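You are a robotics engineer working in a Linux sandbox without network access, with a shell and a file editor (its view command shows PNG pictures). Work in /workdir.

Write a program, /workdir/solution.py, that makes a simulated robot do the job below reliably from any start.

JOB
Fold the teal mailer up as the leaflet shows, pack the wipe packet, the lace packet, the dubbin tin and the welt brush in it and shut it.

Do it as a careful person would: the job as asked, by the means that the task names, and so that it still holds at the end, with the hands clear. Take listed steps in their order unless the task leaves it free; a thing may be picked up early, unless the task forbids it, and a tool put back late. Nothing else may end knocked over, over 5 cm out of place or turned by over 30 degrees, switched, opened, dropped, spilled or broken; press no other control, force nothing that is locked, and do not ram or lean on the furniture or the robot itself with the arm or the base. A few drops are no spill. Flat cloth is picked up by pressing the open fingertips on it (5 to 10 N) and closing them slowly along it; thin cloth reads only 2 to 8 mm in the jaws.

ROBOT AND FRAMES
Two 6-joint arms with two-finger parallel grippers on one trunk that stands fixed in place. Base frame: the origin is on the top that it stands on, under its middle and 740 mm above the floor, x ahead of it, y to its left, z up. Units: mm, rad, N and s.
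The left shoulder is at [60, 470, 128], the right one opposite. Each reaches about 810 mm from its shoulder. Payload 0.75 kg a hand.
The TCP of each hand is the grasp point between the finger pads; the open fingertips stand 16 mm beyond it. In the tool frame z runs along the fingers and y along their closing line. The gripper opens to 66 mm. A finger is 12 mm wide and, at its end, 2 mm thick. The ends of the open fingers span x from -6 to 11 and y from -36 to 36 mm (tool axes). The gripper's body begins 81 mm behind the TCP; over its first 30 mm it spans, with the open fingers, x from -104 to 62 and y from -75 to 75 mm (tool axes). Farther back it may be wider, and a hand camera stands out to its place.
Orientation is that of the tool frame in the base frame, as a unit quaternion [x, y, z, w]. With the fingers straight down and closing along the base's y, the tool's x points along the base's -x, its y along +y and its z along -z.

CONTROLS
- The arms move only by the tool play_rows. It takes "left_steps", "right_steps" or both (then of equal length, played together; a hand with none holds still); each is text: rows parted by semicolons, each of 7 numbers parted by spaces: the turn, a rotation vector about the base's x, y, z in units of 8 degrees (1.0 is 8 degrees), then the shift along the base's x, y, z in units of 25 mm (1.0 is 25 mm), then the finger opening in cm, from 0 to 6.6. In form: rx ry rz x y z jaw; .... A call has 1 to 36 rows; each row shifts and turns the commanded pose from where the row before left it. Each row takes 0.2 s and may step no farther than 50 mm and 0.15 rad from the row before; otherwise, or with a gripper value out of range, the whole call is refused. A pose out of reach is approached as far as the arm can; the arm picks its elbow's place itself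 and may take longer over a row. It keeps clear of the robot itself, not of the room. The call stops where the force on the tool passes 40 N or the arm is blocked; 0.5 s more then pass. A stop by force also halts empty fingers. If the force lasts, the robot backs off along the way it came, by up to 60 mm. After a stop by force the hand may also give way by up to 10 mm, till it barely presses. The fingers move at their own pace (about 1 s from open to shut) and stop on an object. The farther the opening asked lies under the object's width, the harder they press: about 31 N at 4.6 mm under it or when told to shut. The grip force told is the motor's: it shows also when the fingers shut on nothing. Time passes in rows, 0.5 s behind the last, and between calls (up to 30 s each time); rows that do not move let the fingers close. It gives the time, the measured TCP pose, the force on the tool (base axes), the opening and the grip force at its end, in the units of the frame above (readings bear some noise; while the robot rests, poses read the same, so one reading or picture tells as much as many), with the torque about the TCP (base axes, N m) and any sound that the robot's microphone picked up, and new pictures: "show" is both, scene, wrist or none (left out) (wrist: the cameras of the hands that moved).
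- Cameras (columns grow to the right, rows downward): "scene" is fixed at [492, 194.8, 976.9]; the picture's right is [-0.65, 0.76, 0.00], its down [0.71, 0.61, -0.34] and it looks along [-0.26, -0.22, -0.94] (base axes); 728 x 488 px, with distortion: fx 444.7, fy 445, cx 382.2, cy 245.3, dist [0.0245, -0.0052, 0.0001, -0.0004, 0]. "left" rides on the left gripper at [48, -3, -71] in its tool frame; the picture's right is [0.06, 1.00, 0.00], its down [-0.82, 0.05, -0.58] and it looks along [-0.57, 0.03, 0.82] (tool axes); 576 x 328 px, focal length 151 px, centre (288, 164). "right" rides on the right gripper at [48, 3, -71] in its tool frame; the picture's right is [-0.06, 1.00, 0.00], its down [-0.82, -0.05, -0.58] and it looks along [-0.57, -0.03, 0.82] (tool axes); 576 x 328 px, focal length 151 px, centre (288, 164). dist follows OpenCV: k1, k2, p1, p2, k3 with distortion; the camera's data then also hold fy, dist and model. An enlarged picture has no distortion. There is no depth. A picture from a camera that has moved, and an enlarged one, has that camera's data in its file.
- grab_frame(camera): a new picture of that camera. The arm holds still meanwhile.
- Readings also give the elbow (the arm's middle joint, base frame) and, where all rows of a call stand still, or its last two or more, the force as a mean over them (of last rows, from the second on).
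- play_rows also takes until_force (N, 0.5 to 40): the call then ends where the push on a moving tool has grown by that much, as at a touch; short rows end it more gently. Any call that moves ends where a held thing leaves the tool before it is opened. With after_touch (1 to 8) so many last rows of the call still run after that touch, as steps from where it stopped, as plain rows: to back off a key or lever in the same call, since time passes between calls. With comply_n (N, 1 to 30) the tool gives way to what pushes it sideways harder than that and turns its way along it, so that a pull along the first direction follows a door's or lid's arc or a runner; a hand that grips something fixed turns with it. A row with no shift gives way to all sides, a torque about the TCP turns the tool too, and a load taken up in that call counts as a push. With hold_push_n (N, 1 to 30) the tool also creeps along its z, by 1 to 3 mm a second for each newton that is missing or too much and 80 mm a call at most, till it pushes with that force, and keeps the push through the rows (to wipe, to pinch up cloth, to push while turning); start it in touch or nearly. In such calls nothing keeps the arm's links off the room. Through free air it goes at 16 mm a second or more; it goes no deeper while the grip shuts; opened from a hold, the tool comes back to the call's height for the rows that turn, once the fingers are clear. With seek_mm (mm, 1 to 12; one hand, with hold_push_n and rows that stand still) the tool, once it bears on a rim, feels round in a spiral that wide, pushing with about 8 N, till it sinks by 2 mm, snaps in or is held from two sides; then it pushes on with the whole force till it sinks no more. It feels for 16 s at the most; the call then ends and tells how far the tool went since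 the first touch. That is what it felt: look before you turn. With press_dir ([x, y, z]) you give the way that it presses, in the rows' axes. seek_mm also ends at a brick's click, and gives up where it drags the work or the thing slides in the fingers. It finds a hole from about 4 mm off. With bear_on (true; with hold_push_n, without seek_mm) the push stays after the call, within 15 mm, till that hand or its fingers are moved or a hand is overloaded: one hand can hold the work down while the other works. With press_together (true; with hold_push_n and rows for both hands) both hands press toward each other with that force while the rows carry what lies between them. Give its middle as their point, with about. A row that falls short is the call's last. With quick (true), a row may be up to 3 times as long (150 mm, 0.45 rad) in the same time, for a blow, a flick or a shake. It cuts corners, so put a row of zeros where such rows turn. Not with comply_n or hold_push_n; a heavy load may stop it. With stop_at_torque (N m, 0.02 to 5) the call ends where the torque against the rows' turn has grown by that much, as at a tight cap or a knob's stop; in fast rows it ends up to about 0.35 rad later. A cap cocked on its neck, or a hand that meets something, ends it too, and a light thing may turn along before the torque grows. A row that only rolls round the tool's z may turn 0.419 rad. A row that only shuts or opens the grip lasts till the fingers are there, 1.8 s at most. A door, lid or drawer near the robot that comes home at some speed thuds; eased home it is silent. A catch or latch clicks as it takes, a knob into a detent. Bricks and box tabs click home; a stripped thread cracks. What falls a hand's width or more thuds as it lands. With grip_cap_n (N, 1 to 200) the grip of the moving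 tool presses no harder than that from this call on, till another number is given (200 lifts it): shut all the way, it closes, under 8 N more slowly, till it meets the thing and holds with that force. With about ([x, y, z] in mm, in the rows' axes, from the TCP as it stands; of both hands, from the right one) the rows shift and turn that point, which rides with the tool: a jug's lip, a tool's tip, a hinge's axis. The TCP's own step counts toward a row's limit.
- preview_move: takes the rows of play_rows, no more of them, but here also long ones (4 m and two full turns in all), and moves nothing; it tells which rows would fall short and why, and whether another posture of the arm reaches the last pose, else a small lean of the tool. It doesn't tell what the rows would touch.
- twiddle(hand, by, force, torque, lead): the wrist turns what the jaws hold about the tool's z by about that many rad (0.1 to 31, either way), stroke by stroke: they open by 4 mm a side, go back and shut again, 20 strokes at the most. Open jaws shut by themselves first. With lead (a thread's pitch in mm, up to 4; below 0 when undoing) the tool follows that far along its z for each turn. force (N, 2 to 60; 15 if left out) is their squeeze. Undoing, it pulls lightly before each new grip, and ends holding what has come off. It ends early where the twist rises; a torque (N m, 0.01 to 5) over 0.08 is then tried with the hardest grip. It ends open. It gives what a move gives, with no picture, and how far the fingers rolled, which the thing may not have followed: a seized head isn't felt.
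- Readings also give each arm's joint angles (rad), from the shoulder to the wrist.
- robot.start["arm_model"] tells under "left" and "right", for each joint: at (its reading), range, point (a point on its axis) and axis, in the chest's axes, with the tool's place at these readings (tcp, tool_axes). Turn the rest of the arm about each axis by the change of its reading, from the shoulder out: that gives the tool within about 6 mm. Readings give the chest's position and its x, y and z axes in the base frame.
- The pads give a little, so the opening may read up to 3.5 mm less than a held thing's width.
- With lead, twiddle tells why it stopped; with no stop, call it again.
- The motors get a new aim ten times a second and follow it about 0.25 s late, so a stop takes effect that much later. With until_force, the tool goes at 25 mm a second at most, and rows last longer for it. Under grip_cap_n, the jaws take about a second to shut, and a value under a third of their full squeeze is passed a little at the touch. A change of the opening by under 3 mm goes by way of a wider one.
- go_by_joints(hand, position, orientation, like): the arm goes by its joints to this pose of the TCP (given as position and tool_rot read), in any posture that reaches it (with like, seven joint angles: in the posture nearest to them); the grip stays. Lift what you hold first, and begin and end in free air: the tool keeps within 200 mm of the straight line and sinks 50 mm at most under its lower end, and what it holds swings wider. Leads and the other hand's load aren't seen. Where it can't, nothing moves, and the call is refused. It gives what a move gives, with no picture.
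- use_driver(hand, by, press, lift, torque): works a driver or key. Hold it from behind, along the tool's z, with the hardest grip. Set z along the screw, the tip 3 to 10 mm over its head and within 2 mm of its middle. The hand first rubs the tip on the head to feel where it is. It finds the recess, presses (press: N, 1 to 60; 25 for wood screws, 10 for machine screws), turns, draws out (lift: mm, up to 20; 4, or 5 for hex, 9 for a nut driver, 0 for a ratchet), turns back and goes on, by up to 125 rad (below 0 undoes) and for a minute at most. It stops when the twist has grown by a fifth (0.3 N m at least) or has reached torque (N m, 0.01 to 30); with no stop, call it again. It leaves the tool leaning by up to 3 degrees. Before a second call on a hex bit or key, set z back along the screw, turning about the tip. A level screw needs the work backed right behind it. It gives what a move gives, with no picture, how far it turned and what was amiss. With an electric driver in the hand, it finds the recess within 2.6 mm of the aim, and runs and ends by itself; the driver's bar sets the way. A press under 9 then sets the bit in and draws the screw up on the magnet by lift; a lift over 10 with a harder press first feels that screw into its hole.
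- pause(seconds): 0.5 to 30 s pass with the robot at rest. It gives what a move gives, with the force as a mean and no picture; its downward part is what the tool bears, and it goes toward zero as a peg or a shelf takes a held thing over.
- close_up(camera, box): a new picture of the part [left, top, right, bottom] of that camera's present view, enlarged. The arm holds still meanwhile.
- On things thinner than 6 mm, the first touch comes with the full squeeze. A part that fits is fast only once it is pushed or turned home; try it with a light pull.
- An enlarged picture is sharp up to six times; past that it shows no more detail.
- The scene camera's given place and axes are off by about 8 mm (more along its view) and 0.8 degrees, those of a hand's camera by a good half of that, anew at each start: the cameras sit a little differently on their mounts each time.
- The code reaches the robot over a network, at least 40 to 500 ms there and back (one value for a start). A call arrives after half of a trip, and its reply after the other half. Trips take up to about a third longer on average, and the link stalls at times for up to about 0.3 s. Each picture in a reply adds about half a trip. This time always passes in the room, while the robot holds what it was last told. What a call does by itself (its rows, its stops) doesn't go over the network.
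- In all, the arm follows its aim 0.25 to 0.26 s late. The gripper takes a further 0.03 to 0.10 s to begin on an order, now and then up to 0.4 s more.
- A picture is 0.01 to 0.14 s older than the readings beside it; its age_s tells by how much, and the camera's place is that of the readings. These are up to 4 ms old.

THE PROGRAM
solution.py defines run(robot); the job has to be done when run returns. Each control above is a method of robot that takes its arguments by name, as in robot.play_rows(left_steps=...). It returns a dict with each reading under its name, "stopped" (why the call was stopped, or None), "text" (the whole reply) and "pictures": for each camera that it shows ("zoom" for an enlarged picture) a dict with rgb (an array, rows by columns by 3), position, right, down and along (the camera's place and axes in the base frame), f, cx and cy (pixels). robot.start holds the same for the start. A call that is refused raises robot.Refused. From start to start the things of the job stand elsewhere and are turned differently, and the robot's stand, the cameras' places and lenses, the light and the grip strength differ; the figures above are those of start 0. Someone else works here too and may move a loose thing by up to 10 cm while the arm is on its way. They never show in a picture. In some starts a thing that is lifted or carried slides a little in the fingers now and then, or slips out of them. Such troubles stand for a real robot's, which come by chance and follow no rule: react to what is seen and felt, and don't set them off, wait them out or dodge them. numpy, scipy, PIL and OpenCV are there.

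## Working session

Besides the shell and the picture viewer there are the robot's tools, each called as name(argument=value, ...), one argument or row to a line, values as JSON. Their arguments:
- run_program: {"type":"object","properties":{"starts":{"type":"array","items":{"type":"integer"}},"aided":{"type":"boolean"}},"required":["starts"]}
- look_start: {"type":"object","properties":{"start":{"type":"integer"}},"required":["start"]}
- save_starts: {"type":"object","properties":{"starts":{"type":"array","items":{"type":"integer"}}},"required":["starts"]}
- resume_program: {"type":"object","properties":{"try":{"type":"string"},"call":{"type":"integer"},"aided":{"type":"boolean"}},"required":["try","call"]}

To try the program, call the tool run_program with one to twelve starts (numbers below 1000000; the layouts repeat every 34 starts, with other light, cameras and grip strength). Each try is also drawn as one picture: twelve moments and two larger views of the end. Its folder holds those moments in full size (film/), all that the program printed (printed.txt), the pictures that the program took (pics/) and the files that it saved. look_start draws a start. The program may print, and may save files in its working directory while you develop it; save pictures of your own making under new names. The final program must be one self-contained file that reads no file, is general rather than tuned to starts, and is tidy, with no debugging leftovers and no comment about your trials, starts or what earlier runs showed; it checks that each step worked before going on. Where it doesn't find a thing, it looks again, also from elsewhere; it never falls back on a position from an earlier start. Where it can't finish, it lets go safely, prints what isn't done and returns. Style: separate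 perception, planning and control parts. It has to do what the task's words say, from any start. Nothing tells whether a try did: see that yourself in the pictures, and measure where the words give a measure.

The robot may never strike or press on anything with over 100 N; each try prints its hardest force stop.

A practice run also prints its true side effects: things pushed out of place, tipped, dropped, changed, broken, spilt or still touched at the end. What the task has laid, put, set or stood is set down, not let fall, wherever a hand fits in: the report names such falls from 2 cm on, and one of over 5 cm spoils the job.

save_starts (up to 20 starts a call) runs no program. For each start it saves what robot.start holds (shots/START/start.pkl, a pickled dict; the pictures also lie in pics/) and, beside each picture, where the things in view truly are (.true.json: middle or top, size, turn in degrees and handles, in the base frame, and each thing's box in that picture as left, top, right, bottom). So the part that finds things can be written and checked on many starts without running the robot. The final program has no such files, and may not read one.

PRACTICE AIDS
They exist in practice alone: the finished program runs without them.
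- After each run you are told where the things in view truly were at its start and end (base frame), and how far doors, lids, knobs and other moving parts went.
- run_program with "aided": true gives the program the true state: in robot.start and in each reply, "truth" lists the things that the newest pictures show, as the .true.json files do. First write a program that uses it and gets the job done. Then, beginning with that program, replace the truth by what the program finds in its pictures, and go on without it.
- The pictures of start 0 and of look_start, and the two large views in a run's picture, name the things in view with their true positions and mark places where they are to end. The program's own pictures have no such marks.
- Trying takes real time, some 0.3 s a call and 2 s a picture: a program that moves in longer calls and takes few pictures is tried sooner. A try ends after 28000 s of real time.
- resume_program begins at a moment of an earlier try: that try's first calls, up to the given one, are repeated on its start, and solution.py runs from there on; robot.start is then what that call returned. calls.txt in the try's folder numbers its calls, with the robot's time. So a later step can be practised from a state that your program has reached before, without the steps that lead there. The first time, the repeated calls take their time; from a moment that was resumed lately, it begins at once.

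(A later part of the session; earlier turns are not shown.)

```bash
cd /workdir && cat src/5_control.py dev/hooks.py
```

```text
# ======================================================================================
# Control: the arms' kinematics, and moving their soft joints
# ======================================================================================

UPPER_ARM, FOREARM, WRIST, ELBOW_BEND = 305.85, 300.0, 199.7, 1.3748
FLANGE = np.array([[0, 0, 1.0], [0, 1, 0], [-1, 0, 0]])
LOWEST = np.array([-3.03, -1.79, 0.06, -3.03, -1.81, -3.03])
HIGHEST = np.array([3.03, 1.2, 3.08, 3.03, 2.18, 3.03])
EASY = np.array([0.9, 0.3, 1.2, 0, 1.6, 0])  # of an arm's postures, the one nearest to this is taken
STIFFNESS = np.array([45, 265, 227, 25, 70, 10.0])  # N m a rad
PLAY = np.array([3.5, 10.5, 8.5, 4, 4.5, 3]) / 1000  # how far friction holds each joint back
ELBOW_ROOM = 548  # how far to either side an elbow may go: a wall can stand right beside the arm
TIP = np.array([0, 0, 16.0])  # the fingertips in the tool frame
# How far off the joints' zeros, the arm's foot and the camera's mount may be.
ERROR_SIGMA = np.r_[0.008, 0.01, 0.01, [0.03] * 3, [2] * 3, [0.01] * 3, 4, 4, 5, [0.008] * 3]


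def shoulder(side):
    return np.array([60, 470 * side, 128.0])


def chain(side, q):
    """The tool's pose, and a point on each joint's axis with its direction."""
    waist = turn(UP, -side * q[0])
    elbow = shoulder(side) + waist @ turn(EY, q[1] - ELBOW_BEND) @ EX * UPPER_ARM
    forearm = waist @ turn(EY, q[1] + q[2] - np.pi / 2)
    wrist = elbow + forearm[:, 0] * FOREARM
    rolled = forearm @ turn(EX, -side * q[3])
    bent = rolled @ turn(EY, q[4])
    R = bent @ turn(EX, -side * q[5]) @ FLANGE
    points = np.array([shoulder(side), shoulder(side), elbow, wrist, wrist, wrist])
    axes = np.array([-side * UP, waist[:, 1], waist[:, 1], -side * forearm[:, 0], rolled[:, 1], -side * bent[:, 0]])
    return pose(wrist + R[:, 2] * WRIST, R), points, axes


def solve_joints(side, T, near):
    """The joint angles nearest to `near` that give the tool pose T, or None where it is too far."""
    wrist = T[:3, 3] - T[:3, 2] * WRIST - shoulder(side)
    span = np.linalg.norm(wrist)
    if span > UPPER_ARM + FOREARM - 0.5:
        return None
    heading, rise = np.arctan2(wrist[1], wrist[0]), np.arctan2(wrist[2], np.hypot(*wrist[:2]))
    upper = rise + np.arccos((UPPER_ARM**2 + span**2 - FOREARM**2) / (2 * UPPER_ARM * span))
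    lower = rise - np.arccos((FOREARM**2 + span**2 - UPPER_ARM**2) / (2 * FOREARM * span))
    W = (turn(UP, heading) @ turn(EY, -lower)).T @ T[:3, :3] @ FLANGE.T
    postures = []
    for s in (1, -1):
        roll, twirl = np.arctan2(s * W[1, 0], -s * W[2, 0]), np.arctan2(s * W[0, 1], s * W[0, 2])
        bend = s * np.arccos(np.clip(W[0, 0], -1, 1))
        q = np.array([-side * heading, ELBOW_BEND - upper, np.pi / 2 - ELBOW_BEND + upper - lower, -side * roll, bend, -side * twirl])
        q[[3, 5]] += 2 * np.pi * np.round((near - q)[[3, 5]] / (2 * np.pi))
        postures.append(q)
    return min(postures, key=lambda q: np.abs(q - near) @ [1, 1, 1, 1, 3, 1])


def tool_at(tip, z, y, finger=0.0):
    """The tool pose that puts the point `finger` mm along y from between the fingertips at `tip`."""
    R = frame(z, y)
    return pose(np.asarray(tip, float) - R @ (TIP + finger * EY), R)


@dataclass
class Way:
    """One goal of a hand; what is None stays as it is."""

    pose: np.ndarray = None
    jaw: float = None
    push: np.ndarray = (0, 0, 0)  # the force that the hand is to exert there
    finger: float = 0.0  # where along the tool's y that force acts
    speed: float = None
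    swing: bool = False  # straight through the joints' angles, not through space
    rows: int = 0  # the least number of rows; if given, the jaws go gradually too


class Arm:
    """One arm: its readings, its calibration, and what it has been told."""

    def __init__(self, side, reply):
        self.side, self.name = side, HAND[side]
        self.errors = np.zeros(len(ERROR_SIGMA))
        self.read(reply)
        self.rest_here()
        self.jaw = min(self.width, 66)
        self.mount = inverse(self.reading) @ told_pose(reply["pictures"][self.name])

    def read(self, reply):
        self.reading = pose(reply[self.name + "_position"], Rotation.from_quat(reply[self.name + "_tool_rot"]).as_matrix())
        self.q = np.delete(np.array(reply[self.name + "_joint angles"], float), 2)
        finer = solve_joints(self.side, self.reading, self.q)
        if finer is not None and np.abs(finer - self.q).max() < 0.02:
            self.q = finer
        self.width = reply[self.name + "_gripper_width"]

    def rest_here(self):
        """Take the measured pose for the commanded one, as the robot does after a stop."""
        self.command, self.goal = self.reading, self.true()
        self.aim = self.loaded = self.q
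        self.lead, self.trim, self.push = np.zeros(6), np.zeros(6), np.zeros(4)
        self.adrift = True  # rows then count from a pose that is only roughly known

    def foot(self, errors):
        origin = pose(shoulder(self.side) * [1, 1, 0])
        return origin @ twist(errors[6:12]) @ inverse(origin)

    def true(self, q=None, errors=None):
        """Where the tool truly is at these joint readings."""
        errors = self.errors if errors is None else errors
        return self.foot(errors) @ chain(self.side, (self.q if q is None else q) + errors[:6])[0]

    def camera(self, q=None, errors=None):
        errors = self.errors if errors is None else errors
        return self.true(q, errors) @ self.mount @ twist(errors[12:])

    def tip(self):
        return put(self.true(), TIP)

    def lag(self):
        return put(self.goal, TIP) - self.tip()

    def miss(self):
        tips = TIP + np.outer([0.5, -0.5], EY) * self.jaw
        return np.linalg.norm(put(self.true(), tips) - put(self.goal, tips), axis=1).max()

    def posture(self, T, near=EASY):
        """The joint readings at which the tool truly has the pose T, or None."""
        q = solve_joints(self.side, inverse(self.foot(self.errors)) @ T, near)
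        if q is not None:
            q = q - self.errors[:6]
            elbow = shoulder(self.side)[1] * self.side - UPPER_ARM * np.cos(q[1] - ELBOW_BEND) * np.sin(q[0])
            if (q > LOWEST).all() and (q < HIGHEST).all() and elbow < ELBOW_ROOM:
                return q
        return None

    def reach(self, T, near=EASY):
        q = self.posture(T, near)
        if q is None:
            raise Trouble(f"the {self.name} hand cannot reach {np.round(T[:3, 3])}")
        return q

    def path(self, start, q0, end, swing):
        """The joint angles as a function of the fraction of the way."""
        if swing:
            q1 = self.reach(end)
            return lambda t: q0 + (q1 - q0) * t
        guides = [q0]
        for t in np.arange(1, 9) / 8:
            guides.append(self.reach(blend(start, end, t), guides[-1]))
        return lambda t: self.reach(blend(start, end, t), guides[round(t * 8)])

    def command_for(self, q, push, jaw):
        """Command the pose at which the soft joints stand at q against gravity, friction and the push.

        Returns the step from the previous command, in the units of a row.
        """
        T, points, axes = chain(self.side, q)
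        loaded = q + np.cross(axes, put(T, TIP + push[3] * EY) - points) @ push[:3] / 1000 / STIFFNESS

        def leverage(arm):
            return -np.cross(axes, arm)[:, 2]

        sag = (leverage(points[3] - points) * [0, 22, 27, 0, 0, 0] + leverage(points[2] - points) * [0, 28, 0, 0, 0, 0]) / 1e6
        sag += leverage(T[:3, 2]) * [0, 3, 4, 9, 2, 0] / 1e3
        self.lead = np.clip(self.lead + (loaded - self.loaded) / 0.0015, -1, 1)
        before, self.command = self.command, chain(self.side, loaded - sag + self.trim + self.lead * PLAY)[0]
        self.aim, self.loaded, self.push, self.jaw, self.goal = q, loaded, push, jaw, self.true(q)
        spin = rotvec(self.command[:3, :3] @ before[:3, :3].T)
        return np.r_[np.degrees(spin) / 8, (self.command[:3, 3] - before[:3, 3]) / 25]


class Rig:
    """Both arms and the cameras."""

    def __init__(self, robot):
        self.robot = robot
        self.arm = {side: Arm(side, robot.start) for side in SIDES}
        self.lens = {name: View(picture) for name, picture in robot.start["pictures"].items()}
        self.scene_correction = np.eye(4)
        self.clicks = 0

    def take(self, reply):
        for arm in self.arm.values():
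            arm.read(reply)
        self.clicks += str(reply.get("heard", "")).count("click")
        return reply

    def wait(self, seconds):
        self.take(self.robot.pause(seconds=seconds))

    def view(self, side=None, points=None):
        """A picture by a hand's camera, or by the scene camera; if points are given, enlarged to just hold them."""
        name = HAND.get(side, "scene")
        lens = self.lens[name]
        camera = self.arm[side].camera() if side else self.scene_correction @ lens.pose
        if points is None:
            picture = self.robot.grab_frame(camera=name)["pictures"][name]
        else:
            pixels = np.clip(lens.project(points, camera)[0], 0, lens.size)
            half = max(np.ptp(pixels, axis=0) / lens.size) / 2
            half = np.clip(half, 0.1, 0.48) * lens.size
            middle = np.clip((pixels.min(0) + pixels.max(0)) / 2, half, lens.size - half)
            box = [int(v) for v in np.r_[middle - half, middle + half]]
            picture = self.robot.close_up(camera=name, box=box)["pictures"]["zoom"]
        correction = camera @ inverse(self.arm[side].reading @ self.arm[side].mount) if side else self.scene_correction
        return View(picture, correction, lens.table)

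    def anchor(self, side, command, like):
        """Give an arm its commanded pose outright, which it reaches by its joints."""
        try:
            self.take(self.robot.go_by_joints(
                hand=HAND[side],
                position=command[:3, 3].tolist(),
                orientation=Rotation.from_matrix(command[:3, :3]).as_quat().tolist(),
                like=np.insert(like, 2, 0).tolist(),
            ))
        except self.robot.Refused as refusal:
            self.give_up(str(refusal))

    def give_up(self, why):
        for arm in self.arm.values():
            arm.rest_here()
        raise Trouble(why)

    def jump(self, side, q):
        """Send an arm to these joint angles, even through its wrist's stretched posture."""
        arm = self.arm[side]
        arm.trim = np.zeros(6)
        arm.command_for(q, np.zeros(4), arm.jaw)
        self.anchor(side, arm.command, q)
        arm.adrift = False

    def move(self, ways, speed=150, spin=0.65, hold=0, **options):
        """Lead each hand through its list of ways, the lists in step; `hold` rows of rest follow."""
        for side, (first, *_) in ways.items():
            if first.swing:
                arm = self.arm[side]
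                q = arm.reach(first.pose)
                if arm.adrift or q[4] * arm.aim[4] < 0.1:
                    self.jump(side, q)
        last = {side: (self.arm[side].goal, self.arm[side].aim, self.arm[side].push, self.arm[side].jaw) for side in ways}
        rows = {side: [] for side in ways}
        for i in range(max(map(len, ways.values()))):
            legs, count = {}, 1
            for side, sequence in ways.items():
                way, arm = sequence[min(i, len(sequence) - 1)], self.arm[side]
                start, q0, push0, jaw0 = last[side]
                end, jaw = start if way.pose is None else way.pose, jaw0 if way.jaw is None else way.jaw
                path, push = arm.path(start, q0, end, way.swing), np.r_[way.push, way.finger]
                if way.swing:
                    arm.trim = arm.trim * 0.4
                poses = [chain(side, path(t))[0] for t in np.linspace(0, 1, 9)]
                steps = [inverse(a) @ b for a, b in zip(poses, poses[1:])]
                seconds = 8 * max(max(np.linalg.norm(s[:3, 3]) / (way.speed or speed), np.linalg.norm(rotvec(s[:3, :3])) / spin) for s in steps)
                count = max(count, way.rows, int(np.ceil(seconds / 0.2 - 1e-6)))
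                legs[side] = (path, push0, push, jaw0 if way.rows else jaw, jaw)
                last[side] = (end, path(1), push, jaw)
            for side, (path, push0, push, jaw0, jaw) in legs.items():
                rows[side] += [(path(t), push0 + (push - push0) * t, jaw0 + (jaw - jaw0) * t) for t in np.arange(1, count + 1) / count]
        self.play({side: r + r[-1:] * hold for side, r in rows.items()}, **options)

    def play(self, rows, **options):
        """Play rows of (joint angles, push, jaw opening); raises Trouble if the robot stops short."""
        commands = [{side: arm.command for side, arm in self.arm.items()}]
        text = {side: [] for side in rows}
        for row in zip(*rows.values()):
            steps = {side: self.arm[side].command_for(*goal) for side, goal in zip(rows, row)}
            parts = 1 + int(max(max(np.linalg.norm(s[:3]) / 1.05, np.linalg.norm(s[3:]) / 1.95) for s in steps.values()))
            for side, step in steps.items():
                jaw = np.clip(self.arm[side].jaw / 10, 0, 6.6)
                text[side] += [" ".join(f"{v:.4f}" for v in (*step / parts, jaw))] * parts
            before = commands[-1]
            commands += [{side: blend(before[side], arm.command, (i + 1) / parts) for side, arm in self.arm.items()} for i in range(parts)]
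        done = 0
        while done < len(commands) - 1:
            call = {HAND[side] + "_steps": ";".join(lines[done:done + 36]) for side, lines in text.items()}
            reply = self.take(self.robot.play_rows(**call, **options, show="none"))
            lost = re.search(r"row (\d+) \((\w+) hand\): the held thing left", reply["stopped"] or "")
            short = [str(reply[key]) for key in reply if "out of reach" in key]
            if lost and any(arm.name == lost[2] and arm.jaw > 0 for arm in self.arm.values()):
                # Card has only slid along fingers that were not meant to hold it: take both commands up again.
                done += int(lost[1])
                for side in sorted(SIDES, key=lambda side: side in rows):
                    self.anchor(side, commands[done][side], self.arm[side].q)
            elif reply["stopped"] or short:
                self.give_up(reply["stopped"] or short[0])
            else:
                done += 36

    def settle(self, sides, within=0.7):
        """In free air: work the joints through their friction until the fingertips stand where they should."""
        for _ in range(4):
            off = [self.arm[side] for side in sides if self.arm[side].miss() > within]
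            if not off:
                return
            for arm in off:
                error = arm.aim - arm.q
                far, along = np.abs(error) > 0.0007, arm.lead * np.sign(error) > 0.9
                arm.trim = arm.trim + np.clip(error, -0.015, 0.015) * far * np.where(along, 1, 0.3)
                arm.lead = np.where(far, np.sign(error), arm.lead)
            self.play({arm.side: [(arm.aim, arm.push, arm.jaw)] for arm in off})

    def follow(self, side, ways, within=3.0, tries=3, down=None):
        """Lead the fingertips through the ways against a load that is learnt from how far they trail.

        Only the arm's soft directions need that: round its waist, and upright unless `down` fixes that push.
        """
        arm = self.arm[side]
        for way in ways:
            for _ in range(tries):
                radial = (arm.tip() - shoulder(side)) * [1, 1, 0]
                sideways = np.cross(UP, unit(radial))
                give = radial @ radial / 1000 / STIFFNESS[0]  # mm a newton
                across = np.clip(arm.push[:3] @ sideways + arm.lag() @ sideways / give, -9, 9)
                upward = np.clip(arm.push[2] + 0.7 * arm.lag()[2], -12, 12) if down is None else -down
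                self.move({side: [replace(way, push=across * sideways + upward * UP, rows=2)]})
                if np.hypot(arm.lag() @ sideways, arm.lag()[2] * (down is None)) < within:
                    break


# ---- dev hooks (never in the final file)
import pickle,os,time,sys,builtins,traceback,json
np.set_printoptions(precision=1,suppress=True,linewidth=200)
DEV=dict(views=[],told={},truth={},log=None,last={})
def note(*a): builtins.print(*a,file=DEV['log'],flush=True)
def vs(v,d=0): return '('+' '.join('%.*f'%(d,x) for x in v)+')'
def short(n): return n.replace('front ','f').replace('back ','b')
def true_angles(things):
    A={}
    for t in things:
        if 'now' in t and t['name'].startswith('teal mailer '):
            n=t['name'][12:];sd='+' if 'right' in n else '-' if 'left' in n else ''
            n=n.replace('right ','').replace('left ','').replace(' wall','').replace('wall ','').replace('lid w','w').replace(' flap','')
            A[n+sd]=t['now']
    return A
def true_place():
    m=DEV['truth'].get('teal mailer')
    return None if m is None else planar(*m['centre'][:2],np.radians((m['yaw']-90+90)%180-90))
def place_error(P):
    T=true_place()
    return '' if T is None else 'err'+vs([*(P[:2,3]-T[:2,3]),np.degrees(yaw_of(P)-yaw_of(T))],1)
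class Spy:
    def __init__(s,robot): s._r=robot;s.start=robot.start;s.Refused=robot.Refused;s._took(robot.start)
    def _took(s,r):
        if 'time_s' in r: DEV['last']=r
        for t in r.get('truth',[]): DEV['truth'][t['name']]=t
        DEV['fresh']=r.get('truth',[])
        if r.get('stopped'): note('  STOP',r['stopped'][:70])
        if r.get('heard'): note('  HEARD',r['heard'])
        return r
    def __getattr__(s,n):
        f=getattr(s._r,n)
        return (lambda *a,**k:s._took(f(*a,**k))) if callable(f) else f
def calls(): return DEV['robot']._r._n-1+DEV.get('base',0)
def tell(rig,place,msg,sides=SIDES):
    r=DEV['last'];s=f"{msg} #{calls()} t{r['time_s']:.0f}";Mi=inverse(place)
    for k in sides:
        a=rig.arm[k];s+=f" {a.name[0]}{vs(put(Mi,a.tip()))} e{vs(Mi[:3,:3]@-a.lag())} F{vs(Mi[:3,:3]@r[a.name+'_ft_force'])} w{a.width:.0f}"
    m=DEV['truth'].get('teal mailer')
    if m:
        key=(*m['centre'],m['yaw'],m['tilt'])
        if key!=DEV.get('mkey'): s+=f" | {vs(m['centre'])} {m['yaw']-90:.0f} {m['tilt'] or ''}"
        DEV['mkey']=key
    ch={n:v for n,v in true_angles(DEV['truth'].values()).items() if abs(v-DEV['told'].get(n,0))>1.5};DEV['told'].update(ch)
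    note(s,*[f"{short(n)}={v:.0f}" for n,v in sorted(ch.items())])
_view=Rig.view
def _spied_view(self,side=None,points=None):
    v=_view(self,side,points);v.index=len(DEV['views'])
    DEV['views'].append(dict(side=side,pose=v.pose,call=calls(),by=sys._getframe(1).f_code.co_name,truth=dict(DEV['truth']),fresh=[t['name'] for t in DEV['fresh']],
        tool={k:(a.true(),a.width) for k,a in self.arm.items()}))
    return v
Rig.view=_spied_view
def dev(main):
    def run(robot):
        DEV['log']=open('log.txt','w');DEV['robot']=spy=Spy(robot);globals()['print']=note;t0=time.time()
        try: main(spy)
        except Exception: note("\n".join(l[:170] for l in traceback.format_exc().splitlines()[-9:] if "^^" not in l and "~~" not in l))
        note('END t=%.0f real=%.0f cpu=%.0f'%(DEV['last']['time_s'],time.time()-t0,time.process_time()))
        pickle.dump({k:DEV.get(k) for k in ('views','looks')},open('views.pkl','wb'));DEV['log'].close()
    return run
def start_number(): return int(os.getcwd().split('start')[-1])
_go=Job.go
def _spied_go(self,sides,ways,**k):
    DEV['job']=self
    try: _go(self,sides,ways,**k)
    finally:
        f=sys._getframe(1)
        if f.f_code.co_name not in ('away','let_go'):
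            tell(self.rig,self.mailer.place,f' {f.f_code.co_name[:12]}:{f.f_lineno}',np.atleast_1d(sides).tolist())
Job.go=_spied_go
_follow=Rig.follow
def _spied_follow(self,side,ways,**k):
    for w in ways: _follow(self,side,[w],**k);tell(self,DEV['job'].mailer.place,'  follow'+vs(self.arm[side].push[:3]),[side])
Rig.follow=_spied_follow
_look=Lookout.look
def _spied_look(self,*doubts):
    m=self.mailer;rec=dict(place=m.place,angles=dict(m.angles),doubts=doubts,first=len(DEV['views']));DEV.setdefault('looks',[]).append(rec);t0=time.process_time()
    try: _look(self,*doubts)
    finally:
        rec['last']=len(DEV['views']);T=true_angles(DEV['truth'].values());names=[n for d in doubts for n in d[0]]
        note(f" LOOK{len(DEV['looks'])-1} #{calls()}",vs([*m.place[:2,3],np.degrees(yaw_of(m.place))]),place_error(m.place),'agree %.2f'%DEV.get('agree',0),
             *[f"{short(n)}={m.angles[n]:.0f}/{T.get(n,-999):.0f}" for n in PANELS if n in names or abs(m.angles[n]-T.get(n,0))>5],'cpu%.0f'%(time.process_time()-t0))
Lookout.look=_spied_look
_agree=Mailer.agreement
def _spied_agree(self,*a): DEV['agree']=_agree(self,*a);return DEV['agree']
Mailer.agreement=_spied_agree
_spot=spot
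def spot(thing,view,*a):
    sc,P=_spot(thing,view,*a);t=DEV['truth'].get(thing.name)
    note(f' SPOT v{view.index}',thing.name,'%.2f'%sc,vs(P[:3,3]),'true '+vs(t['centre'])+f" dyaw {(np.degrees(yaw_of(P))-t['yaw']+90)%180-90:.0f} tilt {t['tilt']}" if t else '');return sc,P
def save_state(job,i):
    lens={n:{k:v for k,v in vars(l).items() if k not in ('image','teal')} for n,l in job.rig.lens.items()}
    pickle.dump(dict(step=i,call=calls(),arms={k:vars(a) for k,a in job.rig.arm.items()},lens=lens,corr=job.rig.scene_correction,mailer=vars(job.mailer),
        loose={t.name:t.place for t in job.loose},packed={t.name:t.place for t in job.packed},truth=DEV['truth']),open(f'state{i}.pkl','wb'))
def load_state(path,robot):
    S=pickle.load(open(path,'rb'));job=Job.__new__(Job);rig=job.rig=Rig.__new__(Rig);rig.robot=robot;rig.clicks=0;rig.scene_correction=S['corr'];rig.arm={};rig.lens={}
    for k,d in S['arms'].items(): rig.arm[k]=Arm.__new__(Arm);vars(rig.arm[k]).update(d)
    for k,d in S['lens'].items(): rig.lens[k]=View.__new__(View);vars(rig.lens[k]).update(d)
    job.lookout=Lookout(rig);job.mailer,job.look=job.lookout.mailer,job.lookout.look;vars(job.mailer).update(S['mailer'])
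    if 'things' in S: S['packed']={n:inverse(job.mailer.place)@p for n,p in S['things'].items() if n not in S['loose']};S['loose']={n:S['things'][n] for n in S['loose']}
    job.loose,job.packed=([replace(t,place=S[k][t.name]) for t in things_to_pack() if t.name in S[k]] for k in ('loose','packed'))
    for n,l in rig.lens.items():
        if not hasattr(l,'table'): l.table=np.array([0.26,-0.25,4.8])
    DEV['base']=S['call'];DEV['truth']={**S['truth'],**DEV['truth']}
    return job,S['step']
def whole(robot,state=None,until=99,tries=None):
    job,first=load_state(state,robot) if state else (Job(robot),0);DEV['job']=job
    if tries: globals()['TRIES']=tries
    steps=list(job.steps());steps[12:12]=[('',None)]*len(job.packed)
    for i,(title,step) in enumerate(steps):
        if first<=i<until:
            save_state(job,i);note(f"STEP {i} {title} #{calls()} t{DEV['last']['time_s']:.0f}")
            if not attempt(job,title,step): note('GAVE UP at',i,title);return job
    save_state(job,min(until,i+1));note('DONE #%d'%calls(),*[f"{short(n)}={v:.0f}" for n,v in sorted(true_angles(DEV['truth'].values()).items())]);return job
def fine(job,msg,side):
    A=true_angles(DEV['truth'].values());a=job.rig.arm[side];r=DEV['last'];g=SIGN[side]
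    note(msg,'t%.0f'%r['time_s'],vs([A[n+g] for n in ('outer','top','inner')],1),'w%.1f g%.0f'%(a.width,r[a.name+'_grasp_force']),'z%.1f'%a.tip()[2],'F'+vs(r[a.name+'_ft_force']))
```

```bash
cd /workdir && cat src/6_planning.py
```

```text
# ======================================================================================
# Planning: where the hands go
#
# Ways are written in the mailer's frame for the left hand; placed() mirrors them for the right.
# A crease springs back to about 0.57 * (its largest angle - 12 degrees), so all are bent too far.
# ======================================================================================

FOLDING_PLACE = planar(220, 0, 0)  # both hands reach all panels
RAISING_PLACE = planar(336, 0, -0.04)  # the lid, which lay under the robot's mast, rises clear of it
ROLLING_PLACE = planar(230, 0, 0)
SHUTTING_PLACE = planar(172, 0, 0)  # the wrists can bend far enough to pinch the wings
OFF_LID = -0.2 * EX  # added to the fingers' direction, it leans a hand away from the open lid


def at(tip, z, y, jaw=0.0, finger=0, close=None, **more):
    """The way that puts the fingertips at `tip`, or with finger = +-1 one of them; the jaws may then `close` further."""
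    offset = finger * (jaw / 2 + 1)
    return Way(tool_at(tip, z, np.asarray(y, float), offset), jaw if close is None else close, finger=offset, **more)


def placed(way, side, place):
    mirror = np.diag([1.0, side, 1, 1])
    T = None if way.pose is None else place @ mirror @ way.pose @ mirror
    return replace(way, pose=T, push=(place @ mirror)[:3, :3] @ way.push, finger=way.finger * side)


def tipped(way, pivot, axis, angle):
    """The way that tips the held mailer by `angle` degrees about a line on the table."""
    return Way(pose(3 * UP) @ hinged(pivot, axis, np.radians(angle)) @ way.pose)


def slant(heading, dip):
    """Tool z and y for fingers that dip below the level: inward from the side at heading 0, from the front at 90."""
    level = np.array([-sind(heading), -cosd(heading), 0])
    return level * cosd(dip) - UP * sind(dip), -level * sind(dip) - UP * cosd(dip)


def vantage(place, side):
    """Clear of the mailer at that place, which the hand's camera sees from there."""
    return placed(at((np.clip(place[0, 3] + 20, 200, 360), 250, 190), (-0.1, -0.45, -1), EY, 66, swing=True), side, np.eye(4))


def outlook(x, y):
    """High over a place on the table, for both hands."""
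    return {side: [placed(at((x, y, 200), -UP, EY, 66, swing=True), side, np.eye(4))] for side in SIDES}


def calibration_ways(place):
    """Varied poses from which each hand's camera sees the flat blank."""
    middle = pose([np.clip(place[0, 3], 220, 300), place[1, 3] / 2, 110])
    for x, y, forward, inward, roll in (
        (0, 150, 0, 0.3, -40), (50, 150, -0.7, 0.3, 0), (-60, 130, -0.3, 0.6, -100), (-20, 170, -0.9, 0.9, -130),
        (40, 130, 0.1, 0.2, 60), (0, 170, -0.2, 1.0, 110), (-90, 140, 0, 0.4, -10), (70, 140, 0.5, 0.3, -70),
    ):
        T = tool_at([x, y, 0], [forward, -inward, -1], EY) @ planar(0, 0, np.radians(roll))
        yield {side: placed(Way(T, 66, swing=True), side, middle) for side in SIDES}


def pinning(X, Y, lean, force, y=-EX, jaw=50):
    """Set both fingertips on the flat card and press it to the table."""

    def above(height, **more):
        return at((X, Y, height), (*lean, -1), y, jaw, **more)

    return [above(110, swing=True), above(15), above(5, speed=25), above(5, push=-force * UP, rows=3)]


def nip_back_ear(angle, height=0, force=0, shut=False, **more):
    """One fingertip on the back ear's crease, the other at its edge, tilted about the first by `angle`."""
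    span = 61.4
    width = span - (3 + angle / 20 if angle else 0)
    along, into = EY * cosd(angle - 2.15) + UP * sind(angle - 2.15), EY * sind(angle - 2.15) - UP * cosd(angle - 2.15)
    close = 46 if shut else 66 if angle else span
    return at((-86, EAR - 4.5 + (span - width) / 2, CARD + height), into, along, width, -1, close, push=-force * UP, **more)


def behind_back_ear(angle, radius, force=0, **more):
    point, normal = outside("back ear+", {"back ear+": angle}, -86, EAR + radius)
    return at(point + 2 * normal, *slant(25, np.interp(angle, [60, 160], [45, 75])), 38, 1, push=-force * normal, **more)


def back_ear_sweep(rest):
    """The approach to an ear that stands at the angle `rest`, and the way on: under its edge, over to flat, and back."""
    under = max(9, rest - 14)
    approach = [behind_back_ear(under + 36, 110, swing=True), behind_back_ear(under, 66)]
    over = [behind_back_ear(under + 2, 46, speed=30)]
    over += [behind_back_ear(a, np.interp(a, [20, 60], [46, 42]), 1.5) for a in np.linspace(under + 9, 172, 12)]
    flat = behind_back_ear(172, 42, 10, rows=2)
    back = [behind_back_ear(*p, speed=80) for p in ((168, 42, 1), (145, 44, 0.5), (120, 52), (105, 66), (100, 100))]
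    return approach, over + [flat, flat] + back


def on_back_ear(back, lean, jaw, height=40, **more):
    """Jaws round the folded back ear, `height` from its crease, the fingers leaning forward by `lean` degrees."""
    point, normal = outside("back ear+", {"back": back, "back ear+": 93}, BACK - 32, EAR + height)
    return at(point - normal * CARD / 2, (sind(lean), 0, -cosd(lean)), EY, jaw, **more)


def raising_back_wall(back, jaw=0, height=40, **more):
    """The pinched back ear as a lever: pushed round the crease while the floor is pinned, and then straight down."""
    round_crease = np.array([sind(back + 51), 0, cosd(back + 51)]) * np.interp(back, [0, 12, 60], [0, 6, 4.5])
    push = (round_crease if back <= 62 else np.array([1.5, 0, -8])) * (jaw == 0)
    return on_back_ear(back, 55 - 0.93 * back, jaw, height, push=push, **more)


def behind_front_wall(angle, radius, force=0, jaw=38, **more):
    point, normal = outside("front", {"front": angle}, FRONT + radius, 45)
    return at(point + normal, *slant(55, np.interp(angle, [60, 160], [42, 48])), jaw, 1, push=-force * normal, **more)


def front_wall_start():
    """Bend the front wall, whose edge lies between the open jaws, just enough for it to stay up a little."""
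    up = [behind_front_wall(a, 49, 3.5, 66) for a in (20, 32, 44, 56)]
    return up + [behind_front_wall(*p, jaw=66) for p in ((40, 50, 1), (24, 56), (20, 80), (35, 110))]


def front_wall_sweep(rest):
    """The approach to the wall that stands at the angle `rest`, the way over to nearly flat, and the way back."""
    under = max(8, rest - 14)
    approach = [behind_front_wall(under + 32, 110, swing=True), behind_front_wall(under, 70)]
    over = [behind_front_wall(under + 1, 50, speed=30)]
    for a in np.linspace(under + 12, 168, 16):
        over.append(behind_front_wall(a, np.interp(a, [20, 50], [50, 46]), np.interp(a, [135, 150], [3.5, 6])))
    back = [behind_front_wall(*p, speed=60) for p in ((165, 46, 3), (140, 46, 2), (115, 50, 1), (98, 58), (90, 75), (85, 95))]
    return approach, over, back


def on_front_wall(angle, radius, jaw, Y=22, **more):
    """Jaws round the raised front wall, their tips `radius` from its crease."""
    tip = (FRONT + radius * cosd(angle), Y + 0.35 * (radius - 42), CARD / 2 + radius * sind(angle))
    return at(tip, (-cosd(angle), -0.35, -sind(angle)), -EX, jaw, **more)


def front_ear_sweep(front):
    def behind(angle, force=0, lift=0, **more):
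        point, normal = outside("front ear+", {"front": front, "front ear+": angle}, FRONT + 38, EAR + 44)
        return at(point + 6 * normal + lift * UP, -UP - 0.2 * normal, -EX, push=-force * normal, **more)

    over = [behind(a, 1.2, speed=60) for a in np.linspace(-45, 178, 12)]
    flat = behind(178, 3.5, rows=2)
    back = [behind(a, 1.2 * max(0, a - 90) / 90, speed=80) for a in np.linspace(170, 80, 7)]
    return [behind(-65, lift=60, swing=True), behind(-65)] + over + [flat, flat] + back + [behind(80, lift=60)]


def behind_side(outer, top, inner, radius, force=0, dip=44, **more):
    """Shut fingers against the inner wall, `radius` from its crease."""
    point, normal = outside("inner+", {"outer+": outer, "top+": top, "inner+": inner}, 8, INNER + radius)
    z, y = slant(12, dip)
    return at(point + 4 * normal, z, np.cross(z, y), push=-force * normal, **more)


def side_sweep():
    """Stand the side up, then push near its top, which so creases before the inner wall's crease does."""
    return [behind_side(*p) for p in (
        (15, 2, 2, 45, 1.5, 41), (28, 3, 3, 45, 1.5, 35), (42, 3, 3, 44, 1.5, 29), (56, 4, 4, 38, 1.5, 25),
        (70, 4, 4, 28, 1.5, 22), (82, 4, 4, 26, 1.5, 22), (88, 6, 4, 26, 3, 24), (89, 15, 9, 26, 4.5, 30),
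        (89, 30, 10, 26, 4.5, 38), (89, 45, 10, 26, 4.5, 46), (89, 60, 10, 26, 4.5, 54), (89, 75, 10, 26, 4.5, 62),
        (89, 90, 10, 26, 4.5, 68), (89, 90, 10, 26, 4.5, 68), (86, 84, 10, 28, 0, 68), (78, 75, 10, 32, 0, 65),
        (62, 60, 6, 40, 0, 55), (52, 52, 4, 55, 0, 50), (42, 42, 2, 90, 0, 50),
    )]


def rolling_side():
    """Open fingers, one on the outer wall and one on the inner, that roll the side in and end astride it."""

    def inner_wall(outer, top, inner):
        point, normal = outside("inner+", {"outer+": outer, "top+": top, "inner+": inner}, 0, INNER + 44)
        return point + 1.2 * normal, normal

    def raising(outer, top, dip, force=0, **more):
        point, normal = inner_wall(outer, top, 4)
        z, y = slant(0, dip)
        return at(point, z + OFF_LID, y, 66, -1, push=-force * normal, **more)

    def astride(top, inner, force, **more):
        point = inner_wall(89, top, inner)[0]
        width = OUTER + 3.5 - point[1]
        drop = np.clip(point[2] - 38, 1, np.sqrt(max(68**2 - width**2, 1)))
        z, y = slant(0, np.degrees(np.arctan2(width, drop)))
        return at(point, z + OFF_LID, y, np.hypot(width, drop) - 2, -1, push=-force * UP, **more)

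    ready = [Way(pose(60 * UP) @ raising(15, 45, 38).pose, 66, swing=True), raising(15, 45, 38), raising(30, 45, 31)]
    roll = [raising(outer, 47, dip, force) for outer, dip, force in ((45, 27, 0.5), (60, 27, 1), (75, 29, 1.5), (88, 35, 2))]
    roll += [astride(*p) for p in ((62, 4, 2), (76, 5, 3), (88, 8, 3.5))]
    roll += [astride(*p, rows=2) for p in ((88, 8, 3.5), (90, 20, 3.5), (90, 32, 3.5), (90, 45, 3.5), (88, 60, 2), (84, 76, 0), (80, 88, -2))]
    return ready, roll


def on_side_wall(jaw, height=30, X=0, **more):
    return at((X, EAR, height), -UP + OFF_LID, EY, jaw, **more)


def pinching(name, angles, X, Y, heading, jaw, back=0, **more):
    """Jaws round a flap at the blank's point (X, Y), come in from its side edge at `heading`, or `back` mm short of it."""
    T = fold(angles)[INDEX[name]]
    z = T[:3, :3] @ [cosd(heading), -sind(heading), 0]
    return at(put(T, [X, Y, CARD / 2]) - back * z, z, T[:3, 2], jaw, **more)


def on_tuck(angles, tuck, jaw=0, back=0, **more):
    return pinching("tuck", dict(angles, tuck=tuck), TUCK - 24, 63, 50, jaw, back, **more)


def beside_tuck(angles):
    return pinching("tuck", angles, TUCK - 24, 97, 35, 44, swing=True)


def beside_wing(angles):
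    return pinching("wing+", angles, LID - 70, WING + 66, 26, 44, swing=True)


def on_wing(angles, wing, lid, jaw=0, back=0, down=0, **more):
    angles = dict(angles, **{"wing+": wing, "lid": lid})
    return pinching("wing+", angles, LID - 76, WING + 33, 39, jaw, back, push=-down * UP, **more)


def backstop():
    """Set the fingertips on the table behind the back wall, so that the box cannot slide away."""

    def behind(*tip, **more):
        return at(tip, (0.6, -1, -1), EX, **more)

    return ([behind(-85, 125, 90, swing=True), behind(-79, 80, 30), behind(-74, 62, 17)],
            [behind(-68, 62, 9, speed=30), behind(-67, 62, 6, speed=20), behind(-67, 62, 6, push=-9 * UP, rows=3)])


def astride_tuck(angles, lid, tuck, back=0, **more):
    """One fingertip on the lid and one on the tuck flap, beyond the lid's middle."""
    angles = dict(angles, lid=lid, tuck=tuck)
    on_lid, on_flap = (point + 1.5 * normal for point, normal in (
        outside("lid", angles, TUCK + 22, -50), outside("tuck", angles, TUCK - 30, -50)))
    across = unit(on_flap - on_lid)
    z = unit(np.cross(EY, across) - 0.4 * EY)
    return at(on_lid - back * z, z, across, min(66, np.linalg.norm(on_flap - on_lid) - 2), -1, **more)


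def pressing_lid(angles, lid, force=0, height=0, dip=90, jaw=56, **more):
    """One fingertip on the lid; the other passes in front of the front wall."""
    point = outside("lid", dict(angles, lid=lid), TUCK + 22, -50)[0]
    z, y = slant(90, dip)
    return at(point + (1.5 + height) * UP, z - 0.4 * EY, y, jaw, -1, push=-force * UP, **more)


# ======================================================================================
# Planning: the things
# ======================================================================================

STACKS = (planar(-6, -30, 0), planar(-6, 30, 0))  # in the box, clear of the wings and the tuck flap
GRIP = tool_at((0, 0, 4), (-sind(15), 0, -cosd(15)), EY)  # in a thing's frame; it leans away from the open lid
HAND_OUTLINE = put(GRIP, [(x, y, -90) for x in (-22, 22) for y in (-76, 0, 76)] + [(60, 0, -85), (-110, -24, -120), (-110, 24, -120)])
CARRY_HEIGHT, HOVER_HEIGHT = 30, 70
MAST, OPEN_LID = (60, 60), (140, 160)  # up to which x, and how far to either side, each is in the hand's way


def gap(points, polygon):
    """How far the nearest of some points lies outside a convex polygon."""
    hull = cv2.convexHull(polygon[:, :2].astype(np.float32))
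    return min(-cv2.pointPolygonTest(hull, (float(x), float(y)), True) for x, y, *_ in points)


def working_areas(place):
    """Convex areas that the blank sweeps from where it lies, and in which the hands work low."""
    parts = [[(x, y, 0) for x in xs for y in (-half, half)] for xs, half in (((-61, 61), 226), ((-120, 120), 150), ((-290, -120), 139))]
    way = [blend(place, FOLDING_PLACE, t) for t in np.linspace(0, 1, 5)]
    areas = [np.r_[put(a, part), put(b, part)] for a, b in zip(way, way[1:]) for part in parts]
    areas += [np.r_[put(FOLDING_PLACE, part), put(RAISING_PLACE, part)] for part in parts]
    hands = [[(x, y, 0) for x in xs for y in (-half, half)] for xs, half in (((-35, 60), 270), ((-210, 150), 215))]
    return areas + [put(FOLDING_PLACE, part) for part in hands]


def room_around(thing, areas):
    corners = thing.outline()
    rim = np.concatenate([np.linspace(a, b, 3, endpoint=False) for a, b in zip(corners, np.roll(corners, 1, 0))])
    return min(gap(rim, area) for area in areas)


def packing_place(thing, packed):
    """The place for a thing, in the mailer's frame, on the lower of the stacks that the packed things make."""

    def top(stack):
        outline = replace(thing, place=stack).outline(3)
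        below = [other for other in packed if min(room_around(other, [outline]), gap([other.place[:3, 3]], outline)) < 0]
        return max([other.place[2, 3] + other.size[2] for other in below] + [CARD])

    stack = min(STACKS, key=top)
    return pose(top(stack) * UP) @ stack


def over(place, height, jaw=None, **more):
    return Way(pose(height * UP) @ place @ GRIP, jaw, **more)


def drawing(thing, frame, step):
    """Fingertips onto a thing's top, and the way on that slides it by `step`."""
    start, end = (pose((thing.size[2] - 3) * UP + step * share) @ frame for share in (-0.05, 1))
    press = -7 * UP
    return ([over(start, 8, 24)],
            [over(start, 0, speed=25), over(start, 0, push=press, rows=3), over(end, 0, push=press, speed=50), over(end, 0, rows=4), over(end, 30)])


@dataclass
class Space:
    """Where one hand can go with a thing. A frame is that of the thing as the hand holds it, or would."""

    arm: Arm
    others: list  # the outlines of what else lies on the table
    obstacle: tuple

    def polar(self, frame):
        """A frame's distance and bearing from the arm's foot, and how far it is turned from that bearing."""
        x, y = frame[:2, 3] - shoulder(self.arm.side)[:2]
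        bearing = np.arctan2(y, x)
        return np.array([np.hypot(x, y), bearing, yaw_of(planar(0, 0, -bearing) @ frame)])

    def framed(self, distance, bearing, turned):
        return planar(*shoulder(self.arm.side)[:2], bearing) @ planar(distance, 0, turned)

    def clearance(self, frame):
        """How far the hand keeps from the arm's foot, from the obstacle, and from what may stand beside or behind the arms."""
        distance, _, turned = self.polar(frame)
        x, y = put(frame, HAND_OUTLINE)[:, :2].T
        from_foot = distance - np.interp(abs(turned), [0, 0.5, 1, np.pi], [126, 153, 177, 265])
        from_obstacle = np.maximum(x - self.obstacle[0], abs(y) - self.obstacle[1]).min()
        return min(from_foot, from_obstacle, 585 - abs(y).max(), x.min() + 110)

    def reaches(self, frame, margin=0):
        postures = (self.arm.posture(over(frame, height).pose) for height in (0, HOVER_HEIGHT))
        return self.clearance(frame) > margin and all(q is not None and q[4] > 0.3 for q in postures)

    def room(self, thing):
        return min([room_around(thing, [outline]) for outline in self.others] + [100])

    def grips(self, thing):
        """The frames in which the hand could take a thing where it lies, the best first."""

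        def merit(frame):
            fingers = put(frame, [[x, y, 0] for x in (-8, 12) for y in (-42, 42)])
            room = min([gap(fingers, outline) for outline in self.others] + [12])
            return 0.3 * room + 0.05 * min(self.clearance(frame), 25) - abs(self.polar(frame)[2] - 0.5 * self.arm.side)

        return sorted(filter(self.reaches, thing.frames()), key=merit, reverse=True)

    def draw(self, thing):
        """For a thing that cannot be taken where it lies: the frame in which to press on it, and the step to slide it by."""

        def merit(step):
            moved = replace(thing, place=pose(step) @ thing.place)
            beyond_edge = max(0, moved.outline()[:, 0].max() - max(335, thing.outline()[:, 0].max()))
            return min(max(map(self.clearance, moved.frames())), 20) + 0.5 * min(self.room(moved), 25) - 3 * beyond_edge

        steps = [length * turn(UP, heading) @ EX for length in (45, 70) for heading in np.radians(np.arange(0, 360, 20))]
        frames = replace(thing, round=True).frames()
        for step in sorted(steps, key=merit, reverse=True):
            frame = max(frames, key=lambda frame: min(self.clearance(frame), self.clearance(pose(step) @ frame)))
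            if self.reaches(frame) and self.reaches(pose(step) @ frame):
                return frame, step
        raise Trouble(f"the {thing.name} is out of reach")

    def carrying(self, start, goal):
        """The way round the arm's foot from one frame to another, low over the table."""
        side, first, last = self.arm.side, self.polar(start), self.polar(goal)
        detours = [(d, -side * bearing, side * turned) for d in (150, 175, 210, 250) for bearing in (1.7, 1.45, 1.2, 0.9) for turned in (0, 0.4, 0.9, 1.5)]
        routes = [np.r_[np.linspace(first, via, 5)[1:], np.linspace(via, last, 5)[1:]] for via in [(first + last) / 2] + detours]

        def merit(route):
            length = np.abs(np.diff(np.r_[[first], route], axis=0)).sum(0) @ [1, 200, 100]
            return min(min(self.clearance(self.framed(*point)) for point in route), 8) - 0.01 * length

        return [over(self.framed(*point), CARRY_HEIGHT) for point in max(routes, key=merit)]

    def parking_place(self, thing, areas):
        """The nearest place out of the areas at which the hand can set a thing down, and take it again beside the open lid."""
        side, later = self.arm.side, replace(self, obstacle=OPEN_LID)
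        spots = [planar(x, side * y, yaw) for x in range(0, 301, 20) for y in range(220, 501, 20) for yaw in np.radians([0, -45 * side, 45 * side])]
        for place in sorted(spots, key=lambda place: np.linalg.norm(place[:2, 3] - thing.place[:2, 3])):
            parked = replace(thing, place=place)
            if later.clearance(place) > 12 and room_around(parked, areas) > 25 and self.room(parked) > 35 and self.reaches(place):
                return place
        raise Trouble(f"there is no room to put the {thing.name} aside")
```

```bash
cd /workdir && tools/sl 071 10 12; echo ......; tools/sl 071 5 17 LOOK; tools/sl 071 5 18; echo ....; tools/sl 071 17 1; echo; tools/sl 071 7 16
```

```text
STEP 12 pack the wipe packet #386 t714
 LOOK35 #389 (231 -14 1) err(2.9 -1.2 -0.5) agree 0.86
  STOP stopped in row 1 (left hand): the force on the tool passed its limit a
 grasp:1500 #391 l(1 79 65) e(0 0 0) F(-0 1 3) w37 | (228 -14 2) 2 
pack the wipe packet: stopped in row 1 (left hand): the force on the tool passed its limit at 47 N (the readings are from after the stop); the commanded pose is now the measur
 release:1523 #392 l(1 78 66) e(0 -0 1) F(1 -2 -1) w52 | (228 -15 2) 2 
 release:1523 #397 r(12 -237 190) e(0 0 0) F(1 -1 -2) w66
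 LOOK36 #403 (231 -16 1) err(2.9 -0.9 -0.6) agree 0.85
 grasp:1500 #408 l(-1 95 30) e(-1 -0 -0) F(2 -4 -1) w35
 grasp:1501 #409 l(-0 96 29) e(-0 1 -1) F(1 -3 -1) w8
 LOOK37 #417 (171 -1 1) err(2.2 -0.9 -0.4) agree 0.87
 SPOT v141 wipe packet 0.82 (280 378 0) true (276 379 9) dyaw 0 tilt 0
 SPOT v142 wipe packet 0.83 (280 378 0) true (276 379 9) dyaw 0 tilt 0
 SPOT v143 wipe packet 0.93 (169 -43 3) true (166 -33 12) dyaw 0 tilt 0
......
 LOOK43 #588 (173 -0 -0) err(1.3 -1.2 0.9) agree 0.70 lid=1/1 tuck=54/55 top+=64/76 wing+=-0/0 wing-=-0/1
 LOOK44 #606 (170 -1 -1) err(1.8 -0.5 0.2) agree 0.68 lid=50/26 tuck=55/55 top+=64/87 inner+=99/92 wing+=89/88 top-=81/87 inner-=99/92 wing-=88/88
STEP 18 shut the lid #606 t843
 LOOK45 #612 (169 -2 -1) err(1.5 -0.6 0.2) agree 0.78 lid=49/50 tuck=56/55 top+=64/87 inner+=99/92 top-=81/87 inner-=99/92
 LOOK46 #618 (169 -2 -1) err(1.4 -0.6 0.2) agree 0.78 lid=49/50 tuck=56/55 top+=64/87 inner+=99/92 wing+=49/88 top-=81/87 inner-=99/92 wing-=55/88
 fold_wings:1892 #623 l(7 107 101) e(1 -2 1) F(-1 1 -2) w39 r(8 -107 99) e(0 -0 1) F(2 3 -2) w40 | (167 1 2) -2  lid=50 wing+=91
 fold_wings:1893 #624 l(7 106 102) e(1 -3 2) F(-0 -0 -3) w0 r(8 -107 100) e(1 -1 1) F(0 1 -2) w0 | (167 0 2) -2  wing+=86
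shut the lid: the fingers missed a wing
 release:1523 #625 l(7 106 103) e(1 -3 3) F(0 -1 -2) w14
 release:1523 #629 r(8 -107 101) e(0 -0 2) F(0 1 -2) w14 lid=43
 LOOK47 #638 (168 -1 -1) err(1.0 -0.6 0.9) agree 0.74 lid=42/43 tuck=55/55 top+=64/87 inner+=99/92 wing+=49/86 top-=81/87 inner-=99/92 wing-=55/87
 LOOK48 #644 (168 -1 -1) err(1.0 -0.9 0.9) agree 0.77 lid=42/43 tuck=56/55 top+=64/87 inner+=99/92 wing+=48/86 top-=81/87 inner-=99/92 wing-=88/87
 fold_wings:1892 #649 l(-0 110 110) e(-0 1 1) F(2 -3 -3) w40 r(7 -88 104) e(0 0 -0) F(1 0 -2) w39 | (166 -1 2) -1 
 fold_wings:1893 #650 l(-0 111 109) e(-1 1 0) F(2 -3 -1) w0 r(7 -88 104) e(0 1 0) F(0 1 0) w2
shut the lid: the fingers missed a wing
 release:1523 #651 l(-1 111 109) e(-1 1 -0) F(3 -3 -1) w14
 release:1523 #654 r(8 -87 106) e(1 1 2) F(1 1 -2) w16 | (166 0 2) -1 
 LOOK49 #663 (168 -1 -1) err(1.9 -0.7 0.4) agree 0.75 lid=41/42 tuck=55/55 top+=64/87 inner+=99/92 wing+=48/86 top-=81/87 inner-=99/92
 LOOK50 #669 (168 -1 -1) err(1.8 -0.8 0.4) agree 0.72 lid=41/42 tuck=55/55 top+=64/87 inner+=99/92 wing+=47/86 top-=81/87 inner-=99/92 wing-=56/86
 fold_wings:1892 #673 l(-1 110 111) e(-0 0 0) F(-3 3 -0) w40 r(1 -106 109) e(-0 0 0) F(-0 -0 -2) w40 | (164 3 2) -2  wing+=88 wing-=90
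 fold_wings:1893 #674 l(-1 110 111) e(0 -0 1) F(-2 0 -1) w0 r(0 -105 110) e(-1 1 1) F(-1 1 -3) w0 | (163 3 2) -2  wing+=85 wing-=85
shut the lid: the fingers missed a wing
 release:1523 #675 l(-1 109 112) e(0 -1 1) F(-3 2 1) w14
 release:1523 #678 r(0 -104 112) e(-1 2 3) F(2 1 -2) w14 lid=38
GAVE UP at 18 shut the lid
 later back=84.0 lid=37.6 tuck=54.6
 later back=84.0 lid=37.6 tuck=54.6
END t=1005 real=1914=111
....
STEP 1 make room #29 t46
 SPOT v18 wipe packet 0.48 (40 271 0) true (43 274 9) dyaw 0 tilt 0
 SPOT v18 lace packet 0.01 (358 390 0) true (353 397 9) dyaw -11 tilt 0
 SPOT v18 dubbin tin 0.38 (161 -172 0) true (162 -173 9) dyaw -56 tilt 0
 SPOT v18 welt brush 0.88 (121 -274 0) true (122 -273 10) dyaw 0 tilt 0
 SPOT v19 wipe packet 0.11 (470 427 0) true (43 274 9) dyaw 49 tilt 0
 SPOT v19 lace packet 0.04 (350 399 0) true (353 397 9) dyaw -1 tilt 0
 SPOT v19 dubbin tin 0.01 (444 203 0) true (162 -173 9) dyaw -56 tilt 0
 SPOT v19 welt brush 0.01 (374 408 0) true (122 -273 10) dyaw -88 tilt 0
 SPOT v20 wipe packet 0.10 (158 -153 0) true (43 274 9) dyaw -15 tilt 0
 SPOT v20 lace packet 0.00 (344 -112 0) true (353 397 9) dyaw -51 tilt 0
 SPOT v20 dubbin tin 0.62 (159 -176 0) true (162 -173 9) dyaw -56 tilt 0
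 SPOT v20 welt brush 0.38 (121 -274 0) true (122 -273 10) dyaw -1 tilt 0
 SPOT v21 wipe packet 0.58 (40 271 0) true (43 274 9) dyaw 1 tilt 0
 SPOT v21 lace packet 0.06 (349 400 0) true (353 397 9) dyaw 0 tilt 0
 SPOT v22 wipe packet 0.10 (475 142 0) true (43 274 9) dyaw 66 tilt 0
 SPOT v22 lace packet 0.16 (356 388 0) true (353 397 9) dyaw -1 tilt 0
 SPOT v23 wipe packet 0.10 (477 352 0) true (43 274 9) dyaw 67 tilt 0
 SPOT v23 lace packet 0.08 (364 365 0) true (353 397 9) dyaw -32 tilt 0
 SPOT v24 lace packet 0.06 (349 400 0) true (353 397 9) dyaw -1 tilt 0
 SPOT v25 lace packet 0.00 (116 -95 0) true (353 397 9) dyaw -72 tilt 0
 SPOT v26 lace packet 0.04 (360 365 0) true (353 397 9) dyaw -21 tilt 0
 SPOT v27 lace packet 0.00 (-70 -576 0) true (353 397 9) dyaw 60 tilt 0
 SPOT v28 lace packet 0.12 (352 394 0) true (353 397 9) dyaw 0 tilt 0
 SPOT v29 lace packet 0.00 (247 -570 0) true (353 397 9) dyaw 59 tilt 0
 SPOT v30 lace packet 0.11 (348 400 0) true (353 397 9) dyaw -1 tilt 0
 SPOT v31 lace packet 0.29 (350 396 0) true (353 397 9) dyaw 0 tilt 0
 SPOT v32 lace packet 0.00 (198 -578 0) true (353 397 9) dyaw 62 tilt 0
make room: the lace packet is not in sight
 release:1523 #50 l(127 375 199) e(-0 0 -1) F(2 -0 0) w66 | (236 59 2) 12 
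 release:1523 #53 r(-65 -507 199) e(-4 -2 -1) F(2 -1 -0) w66
 SPOT v33 lace packet 0.01 (357 390 0) true (353 397 9) dyaw -9 tilt 0
 SPOT v34 lace packet 0.25 (351 395 0) true (353 397 9) dyaw 0 tilt 0
 SPOT v35 lace packet 0.00 (345 -112 0) true (353 397 9) dyaw -51 tilt 0
 SPOT v36 lace packet 0.06 (349 400 0) true (353 397 9) dyaw 0 tilt 0
 SPOT v37 lace packet 0.31 (355 389 0) true (353 397 9) dyaw 0 tilt 0
 SPOT v38 lace packet 0.10 (364 364 0) true (353 397 9) dyaw -25 tilt 0
 SPOT v39 lace packet 0.06 (349 400 0) true (353 397 9) dyaw 0 tilt 0
 SPOT v40 lace packet 0.00 (116 -95 0) true (353 397 9) dyaw -72 tilt 0
 SPOT v41 lace packet 0.04 (360 366 0) true (353 397 9) dyaw -18 tilt 0
 SPOT v42 lace packet 0.00 (-90 -576 0) true (353 397 9) dyaw 63 tilt 0
 SPOT v43 lace packet 0.12 (352 395 0) true (353 397 9) dyaw 0 tilt 0
 SPOT v44 lace packet 0.00 (247 -570 0) true (353 397 9) dyaw 61 tilt 0
 SPOT v45 lace packet 0.11 (348 400 0) true (353 397 9) dyaw -1 tilt 0
 SPOT v46 lace packet 0.18 (350 396 0) true (353 397 9) dyaw 0 tilt 0
 SPOT v47 lace packet 0.00 (209 -157 0) true (353 397 9) dyaw -9 tilt 0
 SPOT v48 dubbin tin 0.69 (159 -175 0) true (162 -173 9) dyaw -56 tilt 0
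 SPOT v49 dubbin tin 0.73 (180 -340 0) true (184 -338 9) dyaw -56 tilt 0

STEP 16 fold the tuck flap #583 t823
 LOOK41 #589 (173 -1 1) err(-3.0 -2.6 -0.4) agree 0.60 lid=0/0 tuck=0/0 wing+=-0/0 wing-=1/1
 grasp:1500 #594 l(31 93 31) e(1 -2 1) F(-1 -0 -2) w36
 grasp:1501 #595 l(31 92 32) e(1 -3 2) F(0 -2 1) w8 | (176 -1 2) 0 
 crease_tuck:1869 #596 l(31 93 32) e(1 -2 2) F(2 -5 22) w8 | (177 -1 2) 1 
 LOOK42 #602 (173 -2 0) err(-3.6 -1.0 -0.6) agree 0.51
 grasp:1500 #607 r(-80 -63 202) e(0 0 1) F(-0 4 1) w40 | (177 0 2) 1 
 grasp:1501 #608 r(-80 -63 202) e(-1 -0 1) F(-0 4 0) w2
 crease_tuck:1873 #610 r(-58 -62 192) e(0 1 1) F(1 4 0) w2 | (176 1 2) 0  tuck=60
 crease_tuck:1874 #611 r(-58 -63 193) e(0 0 2) F(0 -0 -2) w30 tuck=57
 crease_tuck:1875 #612 r(-25 -109 215) e(2 -0 2) F(1 1 -2) w30
 LOOK43 #622 (172 -2 0) err(-3.8 -3.0 0.1) agree 0.59 lid=2/1 tuck=23/57 wing+=-1/0 wing-=0/1
fold the tuck flap: the tuck flap sprang back
 release:1523 #623 l(28 254 190) e(-0 2 0) F(2 -3 2) w66
 release:1523 #626 r(26 -249 193) e(-1 -1 3) F(1 1 -1) w66
 LOOK44 #634 (173 -1 0) err(-3.3 -2.3 0.2) agree 0.61 lid=2/1 tuck=54/57 wing+=-1/0 wing-=0/1
```

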